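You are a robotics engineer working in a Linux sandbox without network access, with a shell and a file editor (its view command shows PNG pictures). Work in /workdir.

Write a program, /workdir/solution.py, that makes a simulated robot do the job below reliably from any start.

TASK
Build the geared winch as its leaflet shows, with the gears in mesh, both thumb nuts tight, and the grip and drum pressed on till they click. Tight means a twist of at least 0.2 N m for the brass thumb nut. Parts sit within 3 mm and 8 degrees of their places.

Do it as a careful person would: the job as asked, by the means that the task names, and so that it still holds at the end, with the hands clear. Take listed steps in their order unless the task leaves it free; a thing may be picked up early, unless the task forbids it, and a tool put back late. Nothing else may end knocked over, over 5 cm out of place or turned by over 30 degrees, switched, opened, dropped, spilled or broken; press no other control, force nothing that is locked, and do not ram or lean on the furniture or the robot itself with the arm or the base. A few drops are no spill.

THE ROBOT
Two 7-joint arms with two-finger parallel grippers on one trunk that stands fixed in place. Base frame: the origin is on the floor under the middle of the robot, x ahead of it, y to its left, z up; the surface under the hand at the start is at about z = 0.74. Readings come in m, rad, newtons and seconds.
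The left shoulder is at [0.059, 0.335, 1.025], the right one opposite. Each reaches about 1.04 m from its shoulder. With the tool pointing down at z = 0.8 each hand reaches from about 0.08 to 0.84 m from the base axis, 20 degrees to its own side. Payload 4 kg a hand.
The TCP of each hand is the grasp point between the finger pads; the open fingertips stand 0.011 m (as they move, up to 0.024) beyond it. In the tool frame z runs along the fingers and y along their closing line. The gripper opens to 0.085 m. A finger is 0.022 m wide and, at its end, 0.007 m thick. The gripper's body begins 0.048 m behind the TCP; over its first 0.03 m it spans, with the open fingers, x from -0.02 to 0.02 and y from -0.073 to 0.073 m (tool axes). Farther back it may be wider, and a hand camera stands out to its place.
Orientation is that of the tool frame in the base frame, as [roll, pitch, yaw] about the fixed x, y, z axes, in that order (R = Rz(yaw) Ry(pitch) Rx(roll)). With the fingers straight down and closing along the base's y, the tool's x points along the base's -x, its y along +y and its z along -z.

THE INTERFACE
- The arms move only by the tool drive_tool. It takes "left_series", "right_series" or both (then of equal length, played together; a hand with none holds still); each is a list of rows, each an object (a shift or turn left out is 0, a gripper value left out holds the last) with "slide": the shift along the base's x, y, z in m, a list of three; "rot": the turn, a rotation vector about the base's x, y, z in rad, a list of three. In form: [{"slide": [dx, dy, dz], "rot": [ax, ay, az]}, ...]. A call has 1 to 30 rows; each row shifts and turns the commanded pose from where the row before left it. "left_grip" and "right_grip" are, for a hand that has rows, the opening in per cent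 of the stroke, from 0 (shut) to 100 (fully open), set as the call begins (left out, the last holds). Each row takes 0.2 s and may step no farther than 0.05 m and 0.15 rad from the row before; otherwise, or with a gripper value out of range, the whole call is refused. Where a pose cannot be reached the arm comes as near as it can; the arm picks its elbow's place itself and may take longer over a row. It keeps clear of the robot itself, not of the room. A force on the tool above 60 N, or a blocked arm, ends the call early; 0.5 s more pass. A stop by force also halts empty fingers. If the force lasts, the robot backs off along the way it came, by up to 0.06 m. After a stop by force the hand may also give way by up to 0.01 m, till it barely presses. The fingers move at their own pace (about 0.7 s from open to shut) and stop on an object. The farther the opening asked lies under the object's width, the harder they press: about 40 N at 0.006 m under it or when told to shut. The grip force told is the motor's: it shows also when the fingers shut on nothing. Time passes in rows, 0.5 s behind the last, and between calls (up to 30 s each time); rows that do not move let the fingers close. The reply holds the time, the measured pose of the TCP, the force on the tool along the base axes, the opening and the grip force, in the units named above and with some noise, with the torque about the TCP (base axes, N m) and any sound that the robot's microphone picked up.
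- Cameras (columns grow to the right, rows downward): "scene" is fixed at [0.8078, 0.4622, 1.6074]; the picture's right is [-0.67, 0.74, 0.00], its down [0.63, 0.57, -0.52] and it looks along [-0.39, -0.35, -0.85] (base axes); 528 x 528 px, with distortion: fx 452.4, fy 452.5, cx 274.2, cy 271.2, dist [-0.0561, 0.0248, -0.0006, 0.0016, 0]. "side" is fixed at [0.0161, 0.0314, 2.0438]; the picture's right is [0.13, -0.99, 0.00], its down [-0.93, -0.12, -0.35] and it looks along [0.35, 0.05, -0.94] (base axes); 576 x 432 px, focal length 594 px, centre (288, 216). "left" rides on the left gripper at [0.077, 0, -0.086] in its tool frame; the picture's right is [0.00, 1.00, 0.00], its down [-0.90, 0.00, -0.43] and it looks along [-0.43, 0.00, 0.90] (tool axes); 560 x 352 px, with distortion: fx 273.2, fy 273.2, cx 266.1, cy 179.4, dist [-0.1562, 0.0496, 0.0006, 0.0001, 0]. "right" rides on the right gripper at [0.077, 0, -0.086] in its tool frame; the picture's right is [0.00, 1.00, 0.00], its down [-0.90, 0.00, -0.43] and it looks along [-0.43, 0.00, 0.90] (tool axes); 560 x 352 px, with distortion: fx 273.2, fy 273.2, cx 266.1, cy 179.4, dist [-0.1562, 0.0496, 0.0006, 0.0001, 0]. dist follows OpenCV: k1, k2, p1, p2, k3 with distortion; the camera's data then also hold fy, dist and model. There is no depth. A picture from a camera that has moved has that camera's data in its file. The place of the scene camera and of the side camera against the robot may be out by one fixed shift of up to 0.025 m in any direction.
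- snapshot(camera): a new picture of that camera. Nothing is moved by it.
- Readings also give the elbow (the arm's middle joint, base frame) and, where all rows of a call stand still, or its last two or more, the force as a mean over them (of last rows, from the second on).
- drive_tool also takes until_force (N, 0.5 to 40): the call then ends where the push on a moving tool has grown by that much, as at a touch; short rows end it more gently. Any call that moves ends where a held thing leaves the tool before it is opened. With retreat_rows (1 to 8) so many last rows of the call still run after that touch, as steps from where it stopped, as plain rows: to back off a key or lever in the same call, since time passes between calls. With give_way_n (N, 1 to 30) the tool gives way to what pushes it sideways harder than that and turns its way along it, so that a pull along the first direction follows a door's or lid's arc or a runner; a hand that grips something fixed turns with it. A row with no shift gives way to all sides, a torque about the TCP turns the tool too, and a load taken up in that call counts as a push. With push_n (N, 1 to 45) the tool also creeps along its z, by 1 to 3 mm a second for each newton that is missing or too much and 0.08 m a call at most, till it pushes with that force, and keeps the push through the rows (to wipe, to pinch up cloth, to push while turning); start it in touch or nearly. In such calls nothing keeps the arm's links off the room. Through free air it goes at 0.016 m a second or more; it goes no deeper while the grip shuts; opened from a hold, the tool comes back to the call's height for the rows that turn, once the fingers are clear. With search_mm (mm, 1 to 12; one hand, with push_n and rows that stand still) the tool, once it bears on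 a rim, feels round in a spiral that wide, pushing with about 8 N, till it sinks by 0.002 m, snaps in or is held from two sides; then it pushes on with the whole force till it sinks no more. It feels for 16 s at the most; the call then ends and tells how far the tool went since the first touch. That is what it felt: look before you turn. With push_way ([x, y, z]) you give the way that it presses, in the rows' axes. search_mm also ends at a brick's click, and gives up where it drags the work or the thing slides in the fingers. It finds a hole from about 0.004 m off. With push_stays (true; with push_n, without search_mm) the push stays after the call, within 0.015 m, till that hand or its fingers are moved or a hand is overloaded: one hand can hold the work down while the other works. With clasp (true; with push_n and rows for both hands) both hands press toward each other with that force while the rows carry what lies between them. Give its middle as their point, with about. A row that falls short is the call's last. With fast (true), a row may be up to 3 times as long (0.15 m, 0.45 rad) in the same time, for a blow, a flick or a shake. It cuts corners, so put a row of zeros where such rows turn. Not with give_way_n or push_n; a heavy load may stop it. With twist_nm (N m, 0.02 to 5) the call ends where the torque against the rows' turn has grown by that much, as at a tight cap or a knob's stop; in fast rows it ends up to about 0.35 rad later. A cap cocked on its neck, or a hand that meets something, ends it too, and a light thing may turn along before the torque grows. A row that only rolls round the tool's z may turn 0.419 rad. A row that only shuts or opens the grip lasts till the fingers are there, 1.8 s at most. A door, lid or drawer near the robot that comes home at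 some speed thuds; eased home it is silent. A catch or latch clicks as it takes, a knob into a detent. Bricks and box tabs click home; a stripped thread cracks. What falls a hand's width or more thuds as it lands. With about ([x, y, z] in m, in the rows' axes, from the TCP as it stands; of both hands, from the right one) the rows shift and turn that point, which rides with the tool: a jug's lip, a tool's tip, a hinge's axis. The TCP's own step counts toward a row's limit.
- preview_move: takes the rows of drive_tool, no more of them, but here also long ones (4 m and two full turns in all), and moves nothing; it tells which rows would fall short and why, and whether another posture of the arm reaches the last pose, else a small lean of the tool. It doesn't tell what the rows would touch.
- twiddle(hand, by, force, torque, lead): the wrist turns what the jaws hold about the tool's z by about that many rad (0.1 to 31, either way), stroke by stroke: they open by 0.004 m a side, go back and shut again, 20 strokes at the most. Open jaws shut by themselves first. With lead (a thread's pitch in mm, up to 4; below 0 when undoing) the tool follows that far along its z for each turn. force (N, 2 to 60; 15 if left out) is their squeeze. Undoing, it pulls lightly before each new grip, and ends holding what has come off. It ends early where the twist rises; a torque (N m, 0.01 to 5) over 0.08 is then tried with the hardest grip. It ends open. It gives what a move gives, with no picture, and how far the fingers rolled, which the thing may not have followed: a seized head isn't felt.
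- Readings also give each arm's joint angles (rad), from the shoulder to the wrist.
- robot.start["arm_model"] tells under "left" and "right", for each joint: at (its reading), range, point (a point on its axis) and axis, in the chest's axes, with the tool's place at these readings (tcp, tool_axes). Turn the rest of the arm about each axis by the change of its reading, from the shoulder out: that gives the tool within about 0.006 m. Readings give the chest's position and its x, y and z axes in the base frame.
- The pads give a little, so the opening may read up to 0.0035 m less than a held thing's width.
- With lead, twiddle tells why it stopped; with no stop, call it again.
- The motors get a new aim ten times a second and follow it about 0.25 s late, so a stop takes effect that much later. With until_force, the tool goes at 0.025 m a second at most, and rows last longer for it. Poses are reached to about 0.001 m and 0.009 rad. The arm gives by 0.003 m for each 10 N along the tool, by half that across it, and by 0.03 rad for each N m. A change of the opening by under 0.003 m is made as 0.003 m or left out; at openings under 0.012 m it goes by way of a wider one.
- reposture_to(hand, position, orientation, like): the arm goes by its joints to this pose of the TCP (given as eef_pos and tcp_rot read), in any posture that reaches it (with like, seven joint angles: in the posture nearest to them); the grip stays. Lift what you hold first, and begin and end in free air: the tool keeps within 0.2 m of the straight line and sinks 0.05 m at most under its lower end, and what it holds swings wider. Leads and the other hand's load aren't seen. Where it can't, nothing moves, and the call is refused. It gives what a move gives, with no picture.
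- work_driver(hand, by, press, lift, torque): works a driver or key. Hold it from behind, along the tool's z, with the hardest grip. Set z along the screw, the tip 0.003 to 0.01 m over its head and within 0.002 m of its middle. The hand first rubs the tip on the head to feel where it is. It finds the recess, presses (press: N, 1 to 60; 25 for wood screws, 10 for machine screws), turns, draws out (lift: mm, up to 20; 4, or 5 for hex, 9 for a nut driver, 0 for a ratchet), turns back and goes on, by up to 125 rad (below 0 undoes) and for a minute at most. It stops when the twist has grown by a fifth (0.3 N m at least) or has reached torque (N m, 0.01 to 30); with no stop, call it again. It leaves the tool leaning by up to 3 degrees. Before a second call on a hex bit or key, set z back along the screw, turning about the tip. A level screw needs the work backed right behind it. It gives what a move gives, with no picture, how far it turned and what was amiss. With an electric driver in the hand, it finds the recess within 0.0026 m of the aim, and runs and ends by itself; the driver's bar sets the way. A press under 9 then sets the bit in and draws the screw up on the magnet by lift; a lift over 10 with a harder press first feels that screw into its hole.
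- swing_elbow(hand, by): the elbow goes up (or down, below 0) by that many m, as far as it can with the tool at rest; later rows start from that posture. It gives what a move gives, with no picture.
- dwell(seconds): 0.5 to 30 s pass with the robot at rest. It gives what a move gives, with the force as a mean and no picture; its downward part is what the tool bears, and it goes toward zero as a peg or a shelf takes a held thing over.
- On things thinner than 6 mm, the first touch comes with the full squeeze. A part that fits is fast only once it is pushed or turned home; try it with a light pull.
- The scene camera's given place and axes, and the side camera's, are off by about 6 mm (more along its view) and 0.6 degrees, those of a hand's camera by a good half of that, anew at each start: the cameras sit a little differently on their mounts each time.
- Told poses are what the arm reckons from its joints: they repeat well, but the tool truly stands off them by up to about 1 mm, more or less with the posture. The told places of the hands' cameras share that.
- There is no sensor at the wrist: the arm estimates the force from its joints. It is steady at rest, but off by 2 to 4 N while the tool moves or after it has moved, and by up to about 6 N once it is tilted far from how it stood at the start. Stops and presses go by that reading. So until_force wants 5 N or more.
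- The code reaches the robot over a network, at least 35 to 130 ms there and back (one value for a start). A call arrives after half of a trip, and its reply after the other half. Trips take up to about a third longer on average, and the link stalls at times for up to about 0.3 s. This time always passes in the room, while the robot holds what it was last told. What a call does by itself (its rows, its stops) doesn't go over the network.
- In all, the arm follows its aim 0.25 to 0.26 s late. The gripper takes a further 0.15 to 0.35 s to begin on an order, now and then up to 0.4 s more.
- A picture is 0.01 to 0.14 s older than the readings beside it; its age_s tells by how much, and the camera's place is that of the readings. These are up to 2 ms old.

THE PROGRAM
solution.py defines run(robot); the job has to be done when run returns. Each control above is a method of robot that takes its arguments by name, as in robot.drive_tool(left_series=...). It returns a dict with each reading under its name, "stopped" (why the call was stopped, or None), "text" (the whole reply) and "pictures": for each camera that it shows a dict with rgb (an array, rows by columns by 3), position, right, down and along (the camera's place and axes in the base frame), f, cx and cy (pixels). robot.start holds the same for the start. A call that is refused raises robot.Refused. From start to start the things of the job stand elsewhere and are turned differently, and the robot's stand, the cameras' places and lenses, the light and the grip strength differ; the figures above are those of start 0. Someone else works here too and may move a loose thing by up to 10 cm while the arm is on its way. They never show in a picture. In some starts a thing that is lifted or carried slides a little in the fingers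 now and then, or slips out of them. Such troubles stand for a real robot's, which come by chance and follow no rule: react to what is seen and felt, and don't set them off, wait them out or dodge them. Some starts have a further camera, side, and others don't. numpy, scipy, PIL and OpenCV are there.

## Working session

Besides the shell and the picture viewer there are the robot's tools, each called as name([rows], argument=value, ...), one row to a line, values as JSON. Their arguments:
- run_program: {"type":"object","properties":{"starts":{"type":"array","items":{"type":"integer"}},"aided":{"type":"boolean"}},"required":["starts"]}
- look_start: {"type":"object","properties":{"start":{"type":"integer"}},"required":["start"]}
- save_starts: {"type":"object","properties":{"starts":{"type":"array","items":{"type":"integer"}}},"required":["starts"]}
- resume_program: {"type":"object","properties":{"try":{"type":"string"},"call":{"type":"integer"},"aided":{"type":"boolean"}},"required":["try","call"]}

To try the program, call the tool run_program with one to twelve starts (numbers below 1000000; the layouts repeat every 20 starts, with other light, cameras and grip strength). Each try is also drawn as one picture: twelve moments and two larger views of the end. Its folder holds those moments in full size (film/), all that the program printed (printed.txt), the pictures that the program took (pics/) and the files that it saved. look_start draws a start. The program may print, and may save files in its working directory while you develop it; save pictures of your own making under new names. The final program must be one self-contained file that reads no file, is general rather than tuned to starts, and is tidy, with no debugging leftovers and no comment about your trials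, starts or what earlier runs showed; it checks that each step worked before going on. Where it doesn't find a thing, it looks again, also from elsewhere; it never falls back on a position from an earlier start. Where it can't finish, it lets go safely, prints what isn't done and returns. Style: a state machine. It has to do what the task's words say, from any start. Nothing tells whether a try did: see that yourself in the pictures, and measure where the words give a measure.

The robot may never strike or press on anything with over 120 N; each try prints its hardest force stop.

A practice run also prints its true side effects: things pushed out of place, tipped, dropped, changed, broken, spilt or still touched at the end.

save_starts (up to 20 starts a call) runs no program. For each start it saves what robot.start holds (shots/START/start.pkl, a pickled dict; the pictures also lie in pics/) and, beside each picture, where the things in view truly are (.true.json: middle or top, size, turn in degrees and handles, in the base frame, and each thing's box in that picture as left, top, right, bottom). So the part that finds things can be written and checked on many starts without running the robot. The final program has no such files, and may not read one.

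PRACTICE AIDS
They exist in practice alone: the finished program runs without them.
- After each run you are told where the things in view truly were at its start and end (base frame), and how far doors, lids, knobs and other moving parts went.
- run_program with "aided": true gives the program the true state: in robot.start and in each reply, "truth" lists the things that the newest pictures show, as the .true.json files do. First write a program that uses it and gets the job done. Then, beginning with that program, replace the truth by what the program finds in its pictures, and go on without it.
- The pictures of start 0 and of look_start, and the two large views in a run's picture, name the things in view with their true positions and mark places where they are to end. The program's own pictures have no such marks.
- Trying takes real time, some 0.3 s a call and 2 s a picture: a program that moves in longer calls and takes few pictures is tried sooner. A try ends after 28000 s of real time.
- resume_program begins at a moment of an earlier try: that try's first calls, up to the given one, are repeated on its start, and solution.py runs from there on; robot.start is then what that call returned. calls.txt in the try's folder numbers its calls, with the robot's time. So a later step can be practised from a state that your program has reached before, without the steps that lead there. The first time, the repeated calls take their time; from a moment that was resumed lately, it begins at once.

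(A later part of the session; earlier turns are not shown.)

run_program(starts=[200,201,202,203,204,205,206,207,208,209])

```text
start 200: the program ran to its end; ended at 1757 s after 544 calls; force stops 0; side effects: none; picture: runs/025_start200/film.png
truly, at the start (base frame, m): steel axle middle [0.41, 0.381, 0.768], turned -90.0 degrees; steel axle middle [0.41, 0.347, 0.768], turned -90.0 degrees; steel axle middle [0.41, 0.313, 0.768], turned -90.0 degrees; steel axle middle [0.41, 0.279, 0.768], turned -90.0 degrees; short spacer middle [0.439, 0.475, 0.753], turned 92.0 degrees; tall spacer middle [0.529, 0.305, 0.758], turned -94.0 degrees; red drive pinion middle [0.635, 0.001, 0.774], turned 75.0 degrees; green double gear middle [0.571, -0.133, 0.757], turned 103.0 degrees; blue double gear middle [0.428, -0.079, 0.757], turned -61.0 degrees; yellow output gear middle [0.501, -0.24, 0.765], turned -114.0 degrees; bridge pillar middle [0.723, 0.387, 0.754], turned 171.0 degrees; bridge pillar middle [0.648, 0.068, 0.763], turned 56.0 degrees; winch bridge middle [0.415, 0.115, 0.761], turned -90.0 degrees; brass thumb nut middle [0.372, 0.175, 0.755], turned 160.0 degrees; brass thumb nut middle [0.593, 0.287, 0.755], turned -178.0 degrees; red drive grip middle [0.409, -0.21, 0.757], turned 78.0 degrees
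truly, at the end (base frame, m): short spacer middle [0.545, 0.097, 0.767], turned 92.0 degrees; tall spacer middle [0.545, 0.061, 0.772], turned -93.0 degrees; red drive pinion middle [0.546, 0.17, 0.788], turned 75.0 degrees; green double gear middle [0.545, 0.134, 0.771], turned 97.0 degrees; blue double gear middle [0.545, 0.097, 0.78], turned -79.0 degrees; yellow output gear middle [0.546, 0.06, 0.797], turned -126.0 degrees; bridge pillar middle [0.545, 0.016, 0.777], turned 170.0 degrees; bridge pillar middle [0.545, 0.216, 0.777], turned 56.0 degrees; winch bridge middle [0.545, 0.115, 0.795], turned 89.0 degrees; brass thumb nut middle [0.545, 0.015, 0.805], turned -176.0 degrees; brass thumb nut middle [0.546, 0.215, 0.805], turned 163.0 degrees; red drive grip middle [0.546, 0.17, 0.813], turned 78.0 degrees; yellow winding drum middle [0.546, 0.06, 0.816], turned 38.0 degrees; winch parts board middle [0.5, 0.115, 0.751], turned -90.0 degrees; winch base middle [0.545, 0.115, 0.78], turned -90.0 degrees
544 The winch is built.

start 201: the program ran to its end; ended at 1768 s after 542 calls; force stops 0; side effects: none; picture: runs/025_start201/film.png
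truly, at the start (base frame, m): steel axle middle [0.36, 0.281, 0.768], turned -90.0 degrees; steel axle middle [0.36, 0.247, 0.768], turned -90.0 degrees; steel axle middle [0.36, 0.213, 0.768], turned -90.0 degrees; steel axle middle [0.36, 0.179, 0.768], turned -90.0 degrees; short spacer middle [0.429, 0.373, 0.753], turned 165.0 degrees; tall spacer middle [0.282, 0.331, 0.749], turned 83.0 degrees; red drive pinion middle [0.562, -0.331, 0.774], turned 18.0 degrees; green double gear middle [0.565, -0.148, 0.757], turned -23.0 degrees; blue double gear middle [0.365, -0.15, 0.757], turned 62.0 degrees; yellow output gear middle [0.283, -0.258, 0.762], turned 6.0 degrees; bridge pillar middle [0.524, 0.254, 0.763], turned 41.0 degrees; bridge pillar middle [0.585, 0.237, 0.763], turned 132.0 degrees; winch bridge middle [0.365, 0.015, 0.761], turned -90.0 degrees; brass thumb nut middle [0.302, 0.087, 0.755], turned 122.0 degrees; brass thumb nut middle [0.62, 0.32, 0.746], turned 131.0 degrees; red drive grip middle [0.458, -0.331, 0.757], turned -57.0 degrees
truly, at the end (base frame, m): short spacer middle [0.495, -0.003, 0.767], turned 164.0 degrees; tall spacer middle [0.495, -0.04, 0.772], turned -7.0 degrees; red drive pinion middle [0.496, 0.07, 0.788], turned 15.0 degrees; green double gear middle [0.495, 0.034, 0.771], turned -8.0 degrees; blue double gear middle [0.495, -0.003, 0.78], turned 80.0 degrees; yellow output gear middle [0.495, -0.04, 0.797], turned 80.0 degrees; bridge pillar middle [0.495, 0.115, 0.777], turned 41.0 degrees; bridge pillar middle [0.495, -0.085, 0.777], turned 132.0 degrees; winch bridge middle [0.495, 0.015, 0.795], turned 90.0 degrees; brass thumb nut middle [0.496, 0.115, 0.805], turned 113.0 degrees; brass thumb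 nut middle [0.495, -0.085, 0.805], turned 8.0 degrees; red drive grip middle [0.496, 0.07, 0.813], turned -57.0 degrees; yellow winding drum middle [0.495, -0.04, 0.816], turned 110.0 degrees
542 The winch is built.

start 202: the program ran to its end; ended at 1825 s after 543 calls; force stops 0; side effects: none; picture: runs/025_start202/film.png
truly, at the start (base frame, m): steel axle middle [0.51, 0.231, 0.768], turned -90.0 degrees; steel axle middle [0.51, 0.197, 0.768], turned -90.0 degrees; steel axle middle [0.51, 0.163, 0.768], turned -90.0 degrees; steel axle middle [0.51, 0.129, 0.768], turned -90.0 degrees; short spacer middle [0.431, 0.207, 0.744], turned -162.0 degrees; tall spacer middle [0.466, 0.032, 0.758], turned -11.0 degrees; red drive pinion middle [0.751, -0.216, 0.774], turned 41.0 degrees; green double gear middle [0.745, -0.331, 0.757], turned 2.0 degrees; blue double gear middle [0.542, -0.22, 0.757], turned -116.0 degrees; yellow output gear middle [0.43, -0.131, 0.762], turned 168.0 degrees; bridge pillar middle [0.721, 0.235, 0.763], turned -179.0 degrees; bridge pillar middle [0.723, 0.32, 0.763], turned -144.0 degrees; winch bridge middle [0.515, -0.035, 0.761], turned -90.0 degrees; brass thumb nut middle [0.613, 0.145, 0.755], turned -171.0 degrees; brass thumb nut middle [0.68, 0.151, 0.755], turned -22.0 degrees; red drive grip middle [0.488, -0.358, 0.757], turned 1.0 degrees
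truly, at the end (base frame, m): short spacer middle [0.643, -0.054, 0.767], turned 109.0 degrees; tall spacer middle [0.643, -0.09, 0.772], turned -147.0 degrees; red drive pinion middle [0.643, 0.02, 0.788], turned 45.0 degrees; green double gear middle [0.643, -0.017, 0.771], turned 7.0 degrees; blue double gear middle [0.643, -0.054, 0.78], turned -108.0 degrees; yellow output gear middle [0.643, -0.09, 0.797], turned -110.0 degrees; bridge pillar middle [0.644, 0.065, 0.777], turned -180.0 degrees; bridge pillar middle [0.642, -0.135, 0.777], turned 51.0 degrees; winch bridge middle [0.643, -0.035, 0.795], turned 90.0 degrees; brass thumb nut middle [0.643, 0.065, 0.805], turned 172.0 degrees; brass thumb nut middle [0.642, -0.135, 0.805], turned -25.0 degrees; red drive grip middle [0.643, 0.02, 0.813], turned 1.0 degrees; yellow winding drum middle [0.643, -0.09, 0.816], turned -45.0 degrees
543 The winch is built.

start 203: the program ran to its end; ended at 1742 s after 535 calls; force stops 0; side effects: none; picture: runs/025_start203/film.png
truly, at the start (base frame, m): steel axle middle [0.31, 0.281, 0.768], turned -90.0 degrees; steel axle middle [0.31, 0.247, 0.768], turned -90.0 degrees; steel axle middle [0.31, 0.213, 0.768], turned -90.0 degrees; steel axle middle [0.31, 0.179, 0.768], turned -90.0 degrees; short spacer middle [0.233, 0.066, 0.744], turned -127.0 degrees; tall spacer middle [0.429, 0.168, 0.758], turned -159.0 degrees; red drive pinion middle [0.548, -0.317, 0.774], turned 161.0 degrees; green double gear middle [0.543, -0.253, 0.757], turned -105.0 degrees; blue double gear middle [0.408, -0.328, 0.757], turned -65.0 degrees; yellow output gear middle [0.463, -0.224, 0.765], turned 146.0 degrees; bridge pillar middle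 [0.535, 0.407, 0.754], turned 35.0 degrees; bridge pillar middle [0.52, 0.135, 0.763], turned 92.0 degrees; winch bridge middle [0.315, 0.015, 0.761], turned -90.0 degrees; brass thumb nut middle [0.282, 0.351, 0.755], turned 57.0 degrees; brass thumb nut middle [0.541, 0.074, 0.755], turned -112.0 degrees; red drive grip middle [0.248, -0.171, 0.757], turned -175.0 degrees
truly, at the end (base frame, m): steel axle middle [0.445, -0.04, 0.771], turned -87.0 degrees; short spacer middle [0.445, -0.003, 0.767], turned -38.0 degrees; tall spacer middle [0.445, -0.04, 0.772], turned -154.0 degrees; red drive pinion middle [0.445, 0.07, 0.788], turned 135.0 degrees; green double gear middle [0.446, 0.033, 0.771], turned -108.0 degrees; blue double gear middle [0.445, -0.003, 0.78], turned -86.0 degrees; yellow output gear middle [0.446, -0.04, 0.797], turned 123.0 degrees; bridge pillar middle [0.445, -0.085, 0.777], turned 20.0 degrees; bridge pillar middle [0.445, 0.115, 0.777], turned 106.0 degrees; winch bridge middle [0.445, 0.015, 0.795], turned -90.0 degrees; brass thumb nut middle [0.445, -0.085, 0.805], turned -78.0 degrees; brass thumb nut middle [0.445, 0.115, 0.805], turned -131.0 degrees; red drive grip middle [0.445, 0.07, 0.813], turned -177.0 degrees; yellow winding drum middle [0.446, -0.04, 0.816], turned -152.0 degrees
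535 The winch is built.

start 204: the program ran to its end; ended at 1821 s after 565 calls; force stops 0; side effects: none; picture: runs/025_start204/film.png
truly, at the start (base frame, m): steel axle middle [0.51, 0.331, 0.768], turned -90.0 degrees; steel axle middle [0.51, 0.297, 0.768], turned -90.0 degrees; steel axle middle [0.51, 0.263, 0.768], turned -90.0 degrees; steel axle middle [0.51, 0.229, 0.768], turned -90.0 degrees; short spacer middle [0.423, 0.388, 0.744], turned 37.0 degrees; tall spacer middle [0.568, 0.212, 0.758], turned 173.0 degrees; red drive pinion middle [0.73, -0.059, 0.774], turned -16.0 degrees; green double gear middle [0.764, -0.203, 0.755], turned -53.0 degrees; blue double gear middle [0.594, -0.243, 0.757], turned -114.0 degrees; yellow output gear middle [0.489, -0.26, 0.765], turned 152.0 degrees; bridge pillar middle [0.774, 0.055, 0.749], turned 89.0 degrees; bridge pillar middle [0.754, 0.161, 0.763], turned 18.0 degrees; winch bridge middle [0.515, 0.065, 0.761], turned -90.0 degrees; brass thumb nut middle [0.575, 0.457, 0.748], turned 74.0 degrees; brass thumb nut middle [0.787, 0.362, 0.746], turned -35.0 degrees; red drive grip middle [0.466, -0.052, 0.757], turned 0.0 degrees
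truly, at the end (base frame, m): steel axle middle [0.645, 0.01, 0.771], turned -92.0 degrees; steel axle middle [0.645, 0.047, 0.771], turned -80.0 degrees; steel axle middle [0.645, 0.083, 0.771], turned -90.0 degrees; steel axle middle [0.645, 0.12, 0.771], turned -91.0 degrees; short spacer middle [0.645, 0.047, 0.767], turned -68.0 degrees; tall spacer middle [0.645, 0.01, 0.772], turned 172.0 degrees; red drive pinion middle [0.645, 0.12, 0.788], turned -15.0 degrees; green double gear middle [0.645, 0.083, 0.771], turned 37.0 degrees; blue double gear middle [0.645, 0.047, 0.78], turned -109.0 degrees; yellow output gear middle [0.645, 0.01, 0.797], turned 145.0 degrees; bridge pillar middle [0.645, -0.035, 0.777], turned -43.0 degrees; bridge pillar middle [0.645, 0.165, 0.777], turned 18.0 degrees; winch bridge middle [0.644, 0.065, 0.795], turned -90.0 degrees; brass thumb nut middle [0.645, -0.035, 0.805], turned 54.0 degrees; brass thumb nut middle [0.645, 0.165, 0.805], turned -97.0 degrees; red drive grip middle [0.645, 0.12, 0.813], turned 0.0 degrees
565 The winch is built.

start 205: the program ran to its end; ended at 1776 s after 562 calls; force stops 0; side effects: none; picture: runs/025_start205/film.png
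truly, at the start (base frame, m): steel axle middle [0.41, 0.331, 0.768], turned -90.0 degrees; steel axle middle [0.41, 0.297, 0.768], turned -90.0 degrees; steel axle middle [0.41, 0.263, 0.768], turned -90.0 degrees; steel axle middle [0.41, 0.229, 0.768], turned -90.0 degrees; short spacer middle [0.379, 0.368, 0.753], turned -154.0 degrees; tall spacer middle [0.472, 0.416, 0.758], turned -179.0 degrees; red drive pinion middle [0.651, 0.0, 0.774], turned -180.0 degrees; green double gear middle [0.646, -0.263, 0.757], turned -38.0 degrees; blue double gear middle [0.375, -0.209, 0.757], turned -160.0 degrees; yellow output gear middle [0.475, -0.108, 0.765], turned 87.0 degrees; bridge pillar middle [0.666, 0.409, 0.754], turned 13.0 degrees; bridge pillar middle [0.647, 0.279, 0.763], turned -47.0 degrees; winch bridge middle [0.415, 0.065, 0.761], turned -90.0 degrees; brass thumb nut middle [0.471, 0.114, 0.755], turned 178.0 degrees; brass thumb nut middle [0.654, 0.096, 0.755], turned 108.0 degrees; red drive grip middle [0.513, -0.206, 0.757], turned -85.0 degrees
truly, at the end (base frame, m): short spacer middle [0.545, 0.047, 0.767], turned -155.0 degrees; red drive pinion middle [0.545, 0.12, 0.788], turned 179.0 degrees; green double gear middle [0.546, 0.084, 0.771], turned -45.0 degrees; blue double gear middle [0.545, 0.047, 0.78], turned -158.0 degrees; yellow output gear middle [0.546, 0.01, 0.797], turned 94.0 degrees; bridge pillar middle [0.545, -0.035, 0.777], turned 13.0 degrees; bridge pillar middle [0.546, 0.165, 0.777], turned -48.0 degrees; winch bridge middle [0.545, 0.065, 0.795], turned 90.0 degrees; brass thumb nut middle [0.546, 0.165, 0.805], turned 100.0 degrees; brass thumb nut middle [0.545, -0.035, 0.805], turned 97.0 degrees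; red drive grip middle [0.545, 0.12, 0.813], turned -85.0 degrees; yellow winding drum middle [0.546, 0.01, 0.816], turned -145.0 degrees; winch parts board middle [0.5, 0.065, 0.751], turned -90.0 degrees
562 The winch is built.

start 206: the program ran to its end; ended at 1752 s after 542 calls; force stops 0; side effects: none; picture: runs/025_start206/film.png
truly, at the start (base frame, m): steel axle middle [0.46, 0.331, 0.768], turned -90.0 degrees; steel axle middle [0.46, 0.297, 0.768], turned -90.0 degrees; steel axle middle [0.46, 0.263, 0.768], turned -90.0 degrees; steel axle middle [0.46, 0.229, 0.768], turned -90.0 degrees; short spacer middle [0.592, 0.297, 0.753], turned 51.0 degrees; tall spacer middle [0.426, 0.055, 0.758], turned -41.0 degrees; red drive pinion middle [0.644, -0.258, 0.774], turned 57.0 degrees; green double gear middle [0.679, -0.132, 0.757], turned 87.0 degrees; blue double gear middle [0.585, -0.137, 0.757], turned -36.0 degrees; yellow output gear middle [0.487, -0.27, 0.765], turned -46.0 degrees; bridge pillar middle [0.644, 0.456, 0.754], turned 36.0 degrees; bridge pillar middle [0.665, 0.283, 0.763], turned -70.0 degrees; winch bridge middle [0.465, 0.065, 0.761], turned -90.0 degrees; brass thumb nut middle [0.594, 0.363, 0.755], turned 77.0 degrees; brass thumb nut middle [0.7, 0.205, 0.755], turned 77.0 degrees; red drive grip middle [0.389, -0.161, 0.755], turned 60.0 degrees
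truly, at the end (base frame, m): steel axle middle [0.595, 0.01, 0.771], turned -90.0 degrees; steel axle middle [0.595, 0.047, 0.771], turned -91.0 degrees; steel axle middle [0.595, 0.084, 0.771], turned -90.0 degrees; steel axle middle [0.596, 0.12, 0.771], turned -80.0 degrees; short spacer middle [0.596, 0.047, 0.767], turned 52.0 degrees; tall spacer middle [0.596, 0.01, 0.772], turned 49.0 degrees; red drive pinion middle [0.595, 0.12, 0.788], turned 60.0 degrees; green double gear middle [0.595, 0.083, 0.771], turned 75.0 degrees; blue double gear middle [0.596, 0.047, 0.78], turned -38.0 degrees; yellow output gear middle [0.596, 0.01, 0.797], turned -41.0 degrees; bridge pillar middle [0.595, -0.035, 0.777], turned 36.0 degrees; bridge pillar middle [0.595, 0.165, 0.777], turned -71.0 degrees; winch bridge middle [0.595, 0.064, 0.795], turned 90.0 degrees; brass thumb nut middle [0.595, -0.035, 0.805], turned 60.0 degrees; brass thumb nut middle [0.596, 0.165, 0.805], turned 49.0 degrees; red drive grip middle [0.595, 0.12, 0.813], turned -51.0 degrees
542 The winch is built.

start 207: the program ran to its end; ended at 2187 s after 669 calls; force stops 0; side effects: none; picture: runs/025_start207/film.png
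truly, at the start (base frame, m): steel axle middle [0.36, 0.231, 0.768], turned -90.0 degrees; steel axle middle [0.36, 0.197, 0.768], turned -90.0 degrees; steel axle middle [0.36, 0.163, 0.768], turned -90.0 degrees; steel axle middle [0.36, 0.129, 0.768], turned -90.0 degrees; short spacer middle [0.405, 0.134, 0.753], turned 29.0 degrees; tall spacer middle [0.407, 0.362, 0.748], turned -180.0 degrees; red drive pinion middle [0.518, -0.338, 0.774], turned 122.0 degrees; green double gear middle [0.59, -0.299, 0.757], turned -56.0 degrees; blue double gear middle [0.377, -0.215, 0.757], turned 81.0 degrees; yellow output gear middle [0.289, -0.27, 0.764], turned 158.0 degrees; bridge pillar middle [0.588, 0.325, 0.763], turned -165.0 degrees; bridge pillar middle [0.6, 0.275, 0.763], turned -80.0 degrees; winch bridge middle [0.365, -0.035, 0.761], turned -90.0 degrees; brass thumb nut middle [0.478, 0.111, 0.755], turned -109.0 degrees; brass thumb nut middle [0.595, 0.204, 0.755], turned -174.0 degrees; red drive grip middle [0.303, -0.09, 0.757], turned -102.0 degrees
truly, at the end (base frame, m): short spacer middle [0.495, -0.052, 0.767], turned 103.0 degrees; tall spacer middle [0.495, -0.089, 0.772], turned 126.0 degrees; red drive pinion middle [0.495, 0.021, 0.788], turned -99.0 degrees; green double gear middle [0.496, -0.016, 0.771], turned -41.0 degrees; blue double gear middle [0.495, -0.053, 0.78], turned 65.0 degrees; yellow output gear middle [0.495, -0.089, 0.797], turned 43.0 degrees; bridge pillar middle [0.495, -0.134, 0.777], turned -179.0 degrees; bridge pillar middle [0.496, 0.066, 0.777], turned -125.0 degrees; winch bridge middle [0.495, -0.035, 0.795], turned 90.0 degrees; brass thumb nut middle [0.495, 0.066, 0.805], turned -125.0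 degrees; brass thumb nut middle [0.495, -0.134, 0.805], turned 180.0 degrees; red drive grip middle [0.495, 0.021, 0.813], turned -121.0 degrees; yellow winding drum middle [0.495, -0.089, 0.816], turned 67.0 degrees
669 The winch is built.

start 208: the program ran to its end; ended at 1780 s after 559 calls; force stops 0; side effects: none; picture: runs/025_start208/film.png
truly, at the start (base frame, m): steel axle middle [0.46, 0.281, 0.768], turned -90.0 degrees; steel axle middle [0.46, 0.247, 0.768], turned -90.0 degrees; steel axle middle [0.46, 0.213, 0.768], turned -90.0 degrees; steel axle middle [0.46, 0.179, 0.768], turned -90.0 degrees; short spacer middle [0.412, 0.251, 0.753], turned -54.0 degrees; tall spacer middle [0.387, 0.064, 0.749], turned -96.0 degrees; red drive pinion middle [0.689, -0.091, 0.774], turned 144.0 degrees; green double gear middle [0.708, -0.302, 0.757], turned -51.0 degrees; blue double gear middle [0.379, -0.136, 0.754], turned 118.0 degrees; yellow output gear middle [0.571, -0.264, 0.765], turned -95.0 degrees; bridge pillar middle [0.704, 0.084, 0.763], turned 77.0 degrees; bridge pillar middle [0.676, 0.183, 0.763], turned 14.0 degrees; winch bridge middle [0.465, 0.015, 0.761], turned -90.0 degrees; brass thumb nut middle [0.576, 0.217, 0.755], turned -63.0 degrees; brass thumb nut middle [0.682, 0.409, 0.746], turned 6.0 degrees; red drive grip middle [0.498, -0.265, 0.757], turned -19.0 degrees
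truly, at the end (base frame, m): short spacer middle [0.595, -0.003, 0.767], turned -53.0 degrees; tall spacer middle [0.595, -0.039, 0.772], turned -9.0 degrees; red drive pinion middle [0.594, 0.071, 0.788], turned 180.0 degrees; green double gear middle [0.595, 0.034, 0.771], turned 45.0 degrees; blue double gear middle [0.595, -0.003, 0.78], turned 24.0 degrees; yellow output gear middle [0.595, -0.039, 0.797], turned -73.0 degrees; bridge pillar middle [0.594, -0.084, 0.777], turned 76.0 degrees; bridge pillar middle [0.595, 0.116, 0.777], turned 14.0 degrees; winch bridge middle [0.594, 0.016, 0.795], turned -90.0 degrees; brass thumb nut middle [0.594, 0.116, 0.805], turned -81.0 degrees; brass thumb nut middle [0.594, -0.084, 0.805], turned -15.0 degrees; red drive grip middle [0.594, 0.071, 0.813], turned -19.0 degrees; yellow winding drum middle [0.595, -0.039, 0.816], turned 143.0 degrees
559 The winch is built.

start 209: the program ran to its end; ended at 2094 s after 655 calls; force stops 0; side effects: none; picture: runs/025_start209/film.png
truly, at the start (base frame, m): steel axle middle [0.36, 0.181, 0.768], turned -90.0 degrees; steel axle middle [0.36, 0.147, 0.768], turned -90.0 degrees; steel axle middle [0.36, 0.113, 0.768], turned -90.0 degrees; steel axle middle [0.36, 0.079, 0.768], turned -90.0 degrees; short spacer middle [0.305, 0.236, 0.753], turned 33.0 degrees; tall spacer middle [0.503, 0.254, 0.758], turned 11.0 degrees; red drive pinion middle [0.573, -0.123, 0.774], turned 36.0 degrees; green double gear middle [0.518, -0.37, 0.757], turned -49.0 degrees; blue double gear middle [0.333, -0.38, 0.757], turned -35.0 degrees; yellow output gear middle [0.288, -0.118, 0.764], turned 32.0 degrees; bridge pillar middle [0.574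, 0.093, 0.763], turned -132.0 degrees; bridge pillar middle [0.527, 0.311, 0.749], turned 1.0 degrees; winch bridge middle [0.365, -0.085, 0.761], turned -90.0 degrees; brass thumb nut middle [0.285, 0.162, 0.749], turned -24.0 degrees; brass thumb nut middle [0.525, 0.138, 0.755], turned -121.0 degrees; red drive grip middle [0.417, 0.009, 0.757], turned -108.0 degrees
truly, at the end (base frame, m): short spacer middle [0.495, -0.104, 0.767], turned 32.0 degrees; tall spacer middle [0.496, -0.141, 0.772], turned 21.0 degrees; red drive pinion middle [0.495, -0.031, 0.788], turned 36.0 degrees; green double gear middle [0.496, -0.067, 0.771], turned -44.0 degrees; blue double gear middle [0.495, -0.104, 0.78], turned -58.0 degrees; yellow output gear middle [0.496, -0.14, 0.797], turned 124.0 degrees; bridge pillar middle [0.496, 0.014, 0.777], turned -131.0 degrees; bridge pillar middle [0.496, -0.186, 0.777], turned -143.0 degrees; winch bridge middle [0.496, -0.085, 0.795], turned -90.0 degrees; brass thumb nut middle [0.496, -0.186, 0.805], turned 49.0 degrees; brass thumb nut middle [0.496, 0.014, 0.805], turned -142.0 degrees; red drive grip middle [0.495, -0.031, 0.813], turned -51.0 degrees; yellow winding drum middle [0.496, -0.14, 0.816], turned -106.0 degrees; winch parts board middle [0.45, -0.085, 0.751], turned -90.0 degrees; winch base middle [0.496, -0.086, 0.78], turned -90.0 degrees
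655 The winch is built.
```

```bash
cd /workdir; ls runs | tail -15; for d in runs/025_start*; do echo "== $d"; cat $d/printed.txt | tail -8; grep '!!' $d/log.txt | head -20; done
```

```text
023_start120
023_start121
023_start122
023_start123
024_start119
025_start200
025_start201
025_start202
025_start203
025_start204
025_start205
025_start206
025_start207
025_start208
025_start209
== runs/025_start200
544 The winch is built.
!! 544 The winch is built.
== runs/025_start201
542 The winch is built.
!! 542 The winch is built.
== runs/025_start202
543 The winch is built.
!! 280 PLATE SHIFTED [-2.3 -0.5 -0. ] -0.1
!! 543 The winch is built.
== runs/025_start203
535 The winch is built.
!! 535 The winch is built.
== runs/025_start204
565 The winch is built.
!! 565 The winch is built.
== runs/025_start205
562 The winch is built.
!! 361 PICK: the bridge has left the fingers
!! 562 The winch is built.
== runs/025_start206
542 The winch is built.
!! 542 The winch is built.
== runs/025_start207
669 The winch is built.
!! 106 CARRY: the axle has left the fingers
!! 485 SCREW: the thumb nut does not come tight
!! 597 PICK: the fingers did not get the drum
!! 669 The winch is built.
== runs/025_start208
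559 The winch is built.
!! 559 The winch is built.
== runs/025_start209
655 The winch is built.
!! 199 CARRY: the tall spacer has left the fingers
!! 291 CARRY: the green double gear has left the fingers
!! 655 The winch is built.
```

```bash
cd /workdir; cat mk.sh; wc -l src/*.py; diff -r src src_bak6 && echo same; ls runs/025_start204
```

```text
#!/bin/bash
# mk.sh [dev|extra files]
cd /workdir; if [ -z "$1" ]; then cat src/*.py > solution.py; else cat src/*.py "$@" > solution.py; fi; cd /tmp && python -c "exec(open('/workdir/solution.py').read())"; python -m pyflakes /workdir/solution.py 2>/dev/null | head
  137 src/00_head.py
   44 src/10_kin.py
  134 src/20_view.py
  193 src/30_solid.py
  142 src/40_kit.py
   79 src/42_plate.py
  226 src/44_find.py
   35 src/46_check.py
   99 src/50_hand.py
  121 src/60_arm.py
  230 src/70_room.py
  504 src/80_machine.py
 1944 total
same
calls.txt
film
film.png
log.txt
pics
printed.txt
shots0117.pkl
shots0288.pkl
shots0464.pkl
shots0565.pkl
solution.py
```

View /workdir/runs/025_start204/film.png

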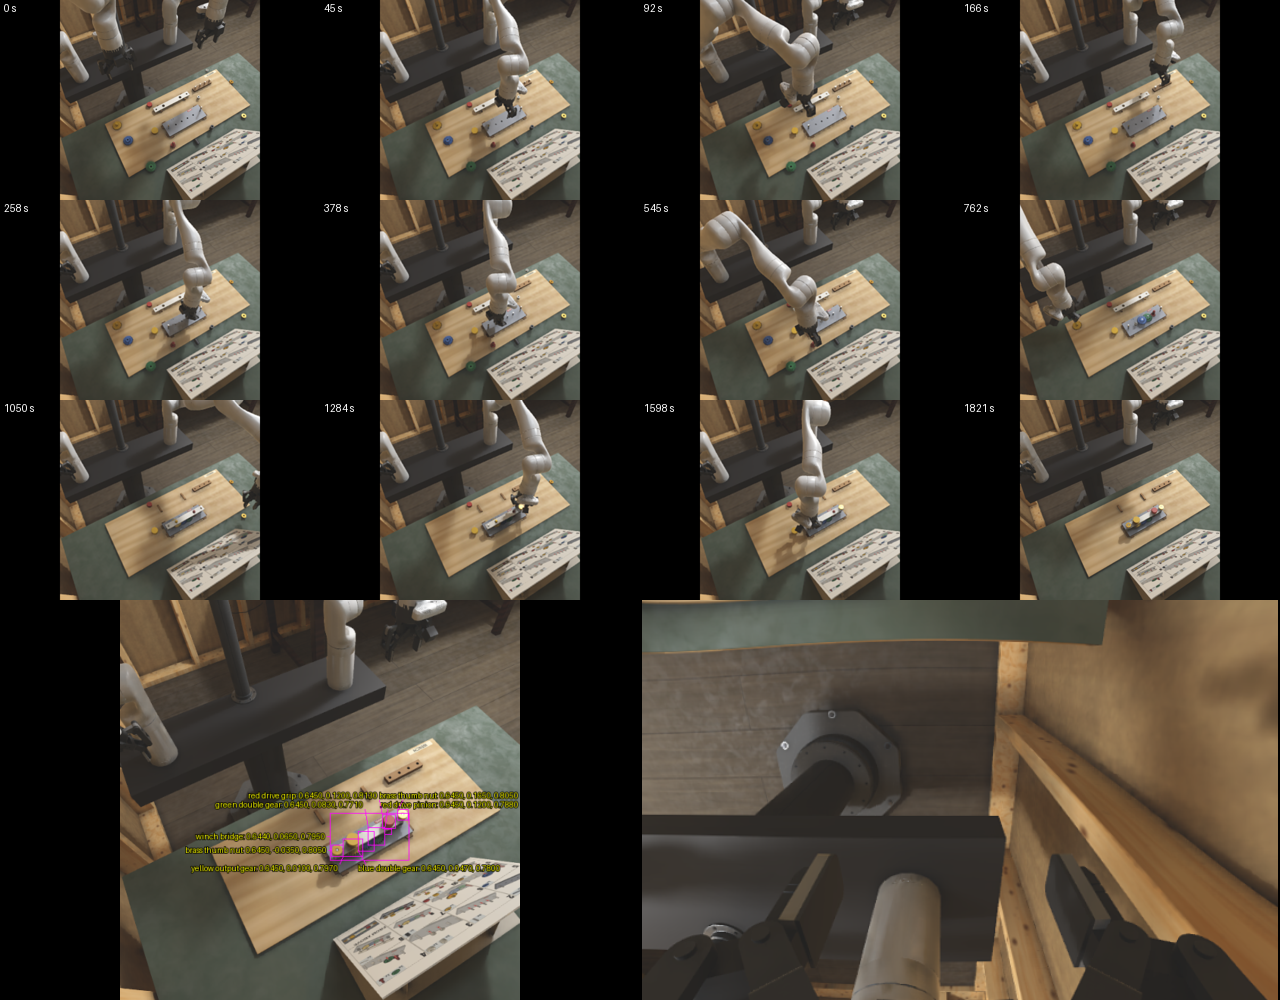

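```bash
cd /workdir; cat src/00_head.py src/10_kin.py src/20_view.py
```

```text
"""Builds the geared winch of the leaflet with two arms and their hand cameras.

Lengths are in metres and poses in the base frame; the drawings of the kit and of the hand are in millimetres.
"""
import re
from collections import Counter
from contextlib import suppress
from copy import copy
from dataclasses import dataclass
from enum import Enum, auto
from functools import cached_property, lru_cache
from itertools import combinations, pairwise, product, takewhile

import cv2
import numpy as np
from scipy import ndimage
from scipy.optimize import least_squares, linear_sum_assignment
from scipy.spatial.transform import Rotation

MM = 1e-3
DEG = np.pi / 180
UP = np.array([0.0, 0.0, 1.0])
HANDS = ("left", "right")


# ---------------------------------------------------------------- geometry

def unit(vector):
    return np.asarray(vector, float) / np.linalg.norm(vector)


def turn(vector):
    return cv2.Rodrigues(np.asarray(vector, float))[0]


def turn_vector(matrix):
    return Rotation.from_matrix(matrix).as_rotvec()


def wrap(angle, period=2 * np.pi):
    return (angle + period / 2) % period - period / 2


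def ramp(value, start, end):
    return np.clip((value - start) / (end - start), 0, 1)


def pointing_down(yaw):
    """Tool axes with the fingers down; at yaw 0 the camera is on the robot's side."""
    return turn(UP * yaw) @ np.diag([-1.0, 1.0, -1.0])


class Pose:
    def __init__(self, pos=(0, 0, 0), rot=np.eye(3)):
        self.pos, self.rot = np.array(pos, float), rot

    def __matmul__(self, other):
        return Pose(self.apply(other.pos), self.rot @ other.rot)

    def apply(self, points):
        return np.asarray(points) @ self.rot.T + self.pos

    def inverse(self):
        return Pose(-self.pos @ self.rot, self.rot.T)

    def shifted(self, shift):
        return Pose(self.pos + shift, self.rot)

    def spun(self, angle):
        """Turned about its own z axis."""
        return Pose(self.pos, self.rot @ turn(UP * angle))

    @property
    def axis(self):
        return self.rot[:, 2]

    @property
    def tilt(self):
        return np.arccos(np.clip(self.axis[2], -1, 1))

    @property
    def heading(self):
        return np.arctan2(self.rot[1, 0] - self.rot[0, 1], self.rot[0, 0] + self.rot[1, 1])


def at_mm(x, y, z):
    return Pose(np.array([x, y, z]) * MM)


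def level_grid(pose, half_x, half_y, step):
    """A grid of points on the pose's xy plane."""
    xs, ys = np.arange(-half_x, half_x + step / 2, step), np.arange(-half_y, half_y + step / 2, step)
    return pose.apply(np.stack([*np.meshgrid(xs, ys, indexing="ij"), np.zeros((len(xs), len(ys)))], -1))


class Block:
    """An obstacle: a box about its pose's origin, grown sideways by a radius (so also a cylinder)."""

    def __init__(self, pose, half, radius=0.0):
        self.pose, self.half, self.radius = pose, np.array(half, float), radius
        reach = abs(pose.rot) @ (self.half + [radius, radius, 0])
        self.low, self.high = pose.pos - reach, pose.pos + reach

    def placed(self, pose):
        return Block(pose @ self.pose, self.half, self.radius)

    def gaps(self, points):
        """How far the points lie outside the block: sideways, and along its z."""
        x, y, z = np.moveaxis(abs((points - self.pose.pos) @ self.pose.rot) - self.half, -1, 0)
        return np.hypot(np.maximum(x, 0), np.maximum(y, 0)) + np.minimum(np.maximum(x, y), 0) - self.radius, z

    def distance(self, points):
        side, z = self.gaps(points)
        return np.hypot(np.maximum(side, 0), np.maximum(z, 0)) + np.minimum(np.maximum(side, z), 0)


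def box_mm(x, y, z, radius=0.0):
    """A block from its (low, high) along each axis."""
    spans = np.array([x, y, z]) * MM
    return Block(Pose(spans.mean(1)), np.diff(spans).ravel() / 2, radius * MM)


def relief(blocks, points, margin):
    """The height of the highest upright block under each point, with the blocks grown sideways by a margin."""
    return np.max([block.high[2] * (block.gaps(points)[0] < margin) for block in blocks], axis=0)


def clearance(blocks, points, enough):
    """The least distance between points and blocks, up to `enough`."""
    least, points = enough, points[np.argsort(points[:, 2])]
    for block in blocks:
        below = points[:np.searchsorted(points[:, 2], block.high[2] + least)]
        if len(below) and (below.min(0) < block.high + least).all() and (below.max(0) > block.low - least).all():
            least = min(least, block.distance(below).min())
            if least < 0:
                break
    return least


class Kinematics:
    """Joint angles that put the tool at a pose with the elbow straight up."""

    def __init__(self, model, chest):
        self.at = np.array(model["at"])
        self.limits = np.array(model["range"])
        self.points = np.array(model["point"]) + chest
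        self.axes = np.array([unit(a) for a in model["axis"]])
        self.tcp = np.array(model["tcp"]) + chest
        self.tool_axes = np.array(model["tool_axes"]).T
        tool, points, axes = self.forward(np.zeros(7))
        self.upright = tool.rot
        self.signs = np.sign(axes.sum(axis=1))
        self.shoulder = np.array([*points[0, :2], points[1, 2]])
        self.upper, self.fore, self.hand = np.diff([points[1, 2], points[3, 2], points[5, 2], tool.pos[2]])

    def forward(self, joints):
        """The tool's pose, and a point on each joint's axis and its direction."""
        rot, shift, points, axes = np.eye(3), np.zeros(3), [], []
        for point, axis, angle in zip(self.points, self.axes, joints - self.at):
            points.append(rot @ point + shift)
            axes.append(rot @ axis)
            rot = rot @ turn(axis * angle)
            shift = points[-1] - rot @ point
        return Pose(rot @ self.tcp + shift, rot @ self.tool_axes), np.array(points), np.array(axes)

    def solve(self, pose, margin=0.12):
        wrist = pose.pos - self.hand * pose.axis - self.shoulder
        span = np.linalg.norm(wrist)
        bend = (span**2 - self.upper**2 - self.fore**2) / (2 * self.upper * self.fore)
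        if abs(bend) > 0.955:
            return None
        elbow = np.arccos(bend)
        heading = np.arctan2(wrist[1], wrist[0])
        lift = np.arccos(wrist[2] / span) - np.arctan2(self.fore * np.sin(elbow), self.upper + self.fore * bend)
        rest = (turn(UP * heading) @ turn([0, lift + elbow, 0])).T @ pose.rot @ self.upright.T
        roll = np.arctan(rest[1, 2] / rest[0, 2]) if abs(rest[0, 2]) > 1e-6 else 0.0
        rest = turn(-UP * roll) @ rest
        pitch, spin = np.arctan2(rest[0, 2], rest[2, 2]), np.arctan2(rest[1, 0], rest[1, 1])
        joints = np.array([heading, lift, 0.0, elbow, roll, pitch, spin]) * self.signs
        inside = (joints > self.limits[:, 0] + margin) & (joints < self.limits[:, 1] - margin)
        return joints if inside.all() and abs(pitch) > 0.3 else None


# ---------------------------------------------------------------- pictures

def chroma(rgb):
    """Logarithms of red over green, of blue over green and of the brightness."""
    logs = np.log(rgb + 3)
    return np.stack([logs[..., 0] - logs[..., 1], logs[..., 2] - logs[..., 1], logs.mean(-1)], -1)


def clearness(step, brightness):
    """How surely (0 to 1) a step of colour over one pixel is an edge."""
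    return step**2 / (step**2 + (0.09 * (brightness + 40)) ** 2)


class View:
    """A hand camera's picture; `mount` corrects the told camera pose (shift and turn in camera axes)."""

    def __init__(self, picture, mount=np.zeros(6), position=None):
        self.rgb = np.asarray(picture["rgb"])
        self.size = np.array(self.rgb.shape[1::-1])
        self.focal = np.array([picture["f"], picture.get("fy", picture["f"])])
        self.centre = np.array([picture["cx"], picture["cy"]])
        self.dist = np.array(picture.get("dist", np.zeros(5)), float)
        axes = Rotation.from_matrix(np.array([picture[k] for k in ("right", "down", "along")]).T).as_matrix()
        self.told = Pose(picture["position"] if position is None else position, axes)
        self.smooth = self.blurred(0.6)
        self.chart = np.array([0.15, -0.28, 5.05])
        self.trust = np.ones(self.rgb.shape[:2], np.float32)
        self.correct(mount)

    def blurred(self, sigma):
        return cv2.GaussianBlur(self.rgb.astype(np.float32), (0, 0), sigma)

    def correct(self, mount):
        self.pos, self.axes = self.told.apply(mount[:3]), self.told.rot @ turn(mount[3:])

    def project(self, points):
        local = (points - self.pos) @ self.axes
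        depth = np.maximum(local[..., 2], 1e-4)
        x, y = np.clip(local[..., 0] / depth, -3, 3), np.clip(local[..., 1] / depth, -3, 3)
        k1, k2, p1, p2, k3 = self.dist
        r2 = x * x + y * y
        gain = 1 + r2 * (k1 + r2 * (k2 + r2 * k3))
        bent = [x * gain + 2 * p1 * x * y + p2 * (r2 + 2 * x * x), y * gain + p1 * (r2 + 2 * y * y) + 2 * p2 * x * y]
        return np.stack(bent, -1) * self.focal + self.centre

    def inside(self, pixels, border=2):
        return ((pixels > border) & (pixels < self.size - 1 - border)).all(-1)

    def shows(self, pixels, border=2):
        """Which pixels lie in the picture and clear of the open fingers."""
        between = abs(pixels[..., 0] - self.centre[0]) < 85 - border
        return self.inside(pixels, border) & (between | (pixels[..., 1] - self.centre[1] < 37 - border))

    def sample(self, image, pixels):
        grid = pixels.reshape(-1, pixels.shape[-2], 2).astype(np.float32)
        values = cv2.remap(image, grid, None, cv2.INTER_LINEAR, borderMode=cv2.BORDER_REPLICATE)
        return values.reshape(pixels.shape[:-1] + image.shape[2:])

    def balance(self, board_points):
        """Take the wooden board as the colour chart, where enough of it shows."""
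        pixels = self.project(board_points)
        pixels = pixels[self.shows(pixels)]
        if len(pixels) >= 100:
            seen = chroma(self.sample(self.smooth, pixels))
            self.chart = np.array([*np.median(seen[:, :2], 0), np.percentile(seen[:, 2], 70)])

    def discount(self, points):
        """Keep the edges that pass through these points from being taken for a part's."""
        pixels = self.project(points)
        for column, row in np.round(pixels[self.inside(pixels)]).astype(int):
            self.trust[row - 1:row + 2, column - 1:column + 2] = 0.2

    @cached_property
    def colours(self):
        """How much redder, bluer and lighter than the board each pixel is."""
        return np.moveaxis((chroma(self.blurred(0.9)) - self.chart).astype(np.float32), -1, 0)

    @cached_property
    def glints(self):
        """Where narrow, pale things outshine the lit ground round them (0 to 1)."""
        shine = np.log(self.smooth[..., 2] + 10)
        lit = cv2.morphologyEx(shine, cv2.MORPH_CLOSE, np.ones((21, 21)))
        ground = cv2.morphologyEx(lit, cv2.MORPH_OPEN, np.ones((17, 17)))
        shown = self.shows(np.indices(self.size).T)
        return ramp(shine - ground, 0.04, 0.22) * ramp(self.colours[1], 0.03, 0.11) * shown

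    @cached_property
    def tints(self):
        """For each colour of the kit, how like it each pixel is."""
        red, blue, light = self.colours
        not_green, warm = ramp(red + blue, -0.02, 0.07), ramp(red, -0.3, -0.15)
        grey = ramp(blue, 0.07, 0.17) * ramp(blue, 0.45, 0.35) * ramp(red, 0.05, -0.03) * not_green
        dark = ramp(light, -0.85, -1.1) * ramp(blue, -0.08, 0.02) * ramp(red, 0.12, 0.04) * not_green
        like_plate = ramp(blue - light / 5, 0.25, 0.3)
        brown = ramp(blue, 0.0, -0.2) * ramp(light, -0.3, -0.6)
        return {
            "red": ramp(red, 0.1, 0.25) * ramp(blue, -0.08, 0.02),
            "green": ramp(red + blue, -0.2, -0.4) * ramp(red, -0.25, -0.38),
            "blue": ramp(blue, 0.37, 0.48),
            "yellow": ramp(blue, -0.17, -0.33) * warm,
            "brass": np.maximum(np.maximum(ramp(blue, -0.08, -0.25), brown) * warm, ramp(light, 0.15, 0.28)),
            "white": grey * ramp(light, -0.6, -0.25) * (1 - 0.8 * like_plate),
            "black": np.maximum(grey * ramp(light, -0.35, -0.6), dark),
            "steel": 2 * self.glints,
        }

    def compare(self, before, ground_points):
        """Steel mirrors what lies round it, so take for steel what an earlier picture from this place lacks."""
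        pixels = [view.project(ground_points) for view in (before, self)]
        shown = self.inside(pixels[1])
        warp = cv2.findHomography(pixels[0][shown], pixels[1][shown])[0]
        then = cv2.warpPerspective(before.smooth, warp, self.size.tolist(), borderMode=cv2.BORDER_REPLICATE)
        low, high = (spread(then, np.ones((3, 3))) for spread in (cv2.erode, cv2.dilate))
        change = abs(self.smooth - np.clip(self.smooth, low, high)) / (then + 40)
        changed = ramp(change.max(-1), 0.05, 0.15)
        self.glints *= changed
        self.tints["steel"] = changed + self.glints

    def dull(self, points):
        """Keep a known thing, given by points on it, from being taken for loose steel."""
        outline = cv2.convexHull(np.round(self.project(points)).astype(np.int32))
        for image in (self.glints, self.tints["steel"]):
            cv2.polylines(cv2.fillConvexPoly(image, outline, 0), [outline], True, 0, 3)

    @cached_property
    def edges(self):
        """Each pixel's edge as cosine and sine of twice its direction, weighted by how clear it is."""
        dx, dy = (cv2.Sobel(self.smooth, -1, *way, scale=1 / 8) for way in ((1, 0), (0, 1)))
        ways = np.stack([(dx * dx - dy * dy).sum(-1), (2 * dx * dy).sum(-1)], -1)
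        size = np.linalg.norm(ways, axis=-1) + 1e-6
        weight = clearness(np.sqrt(size), self.smooth.mean(-1)) * self.trust / size
        return cv2.GaussianBlur(ways * weight[..., None], (0, 0), 0.7)
```

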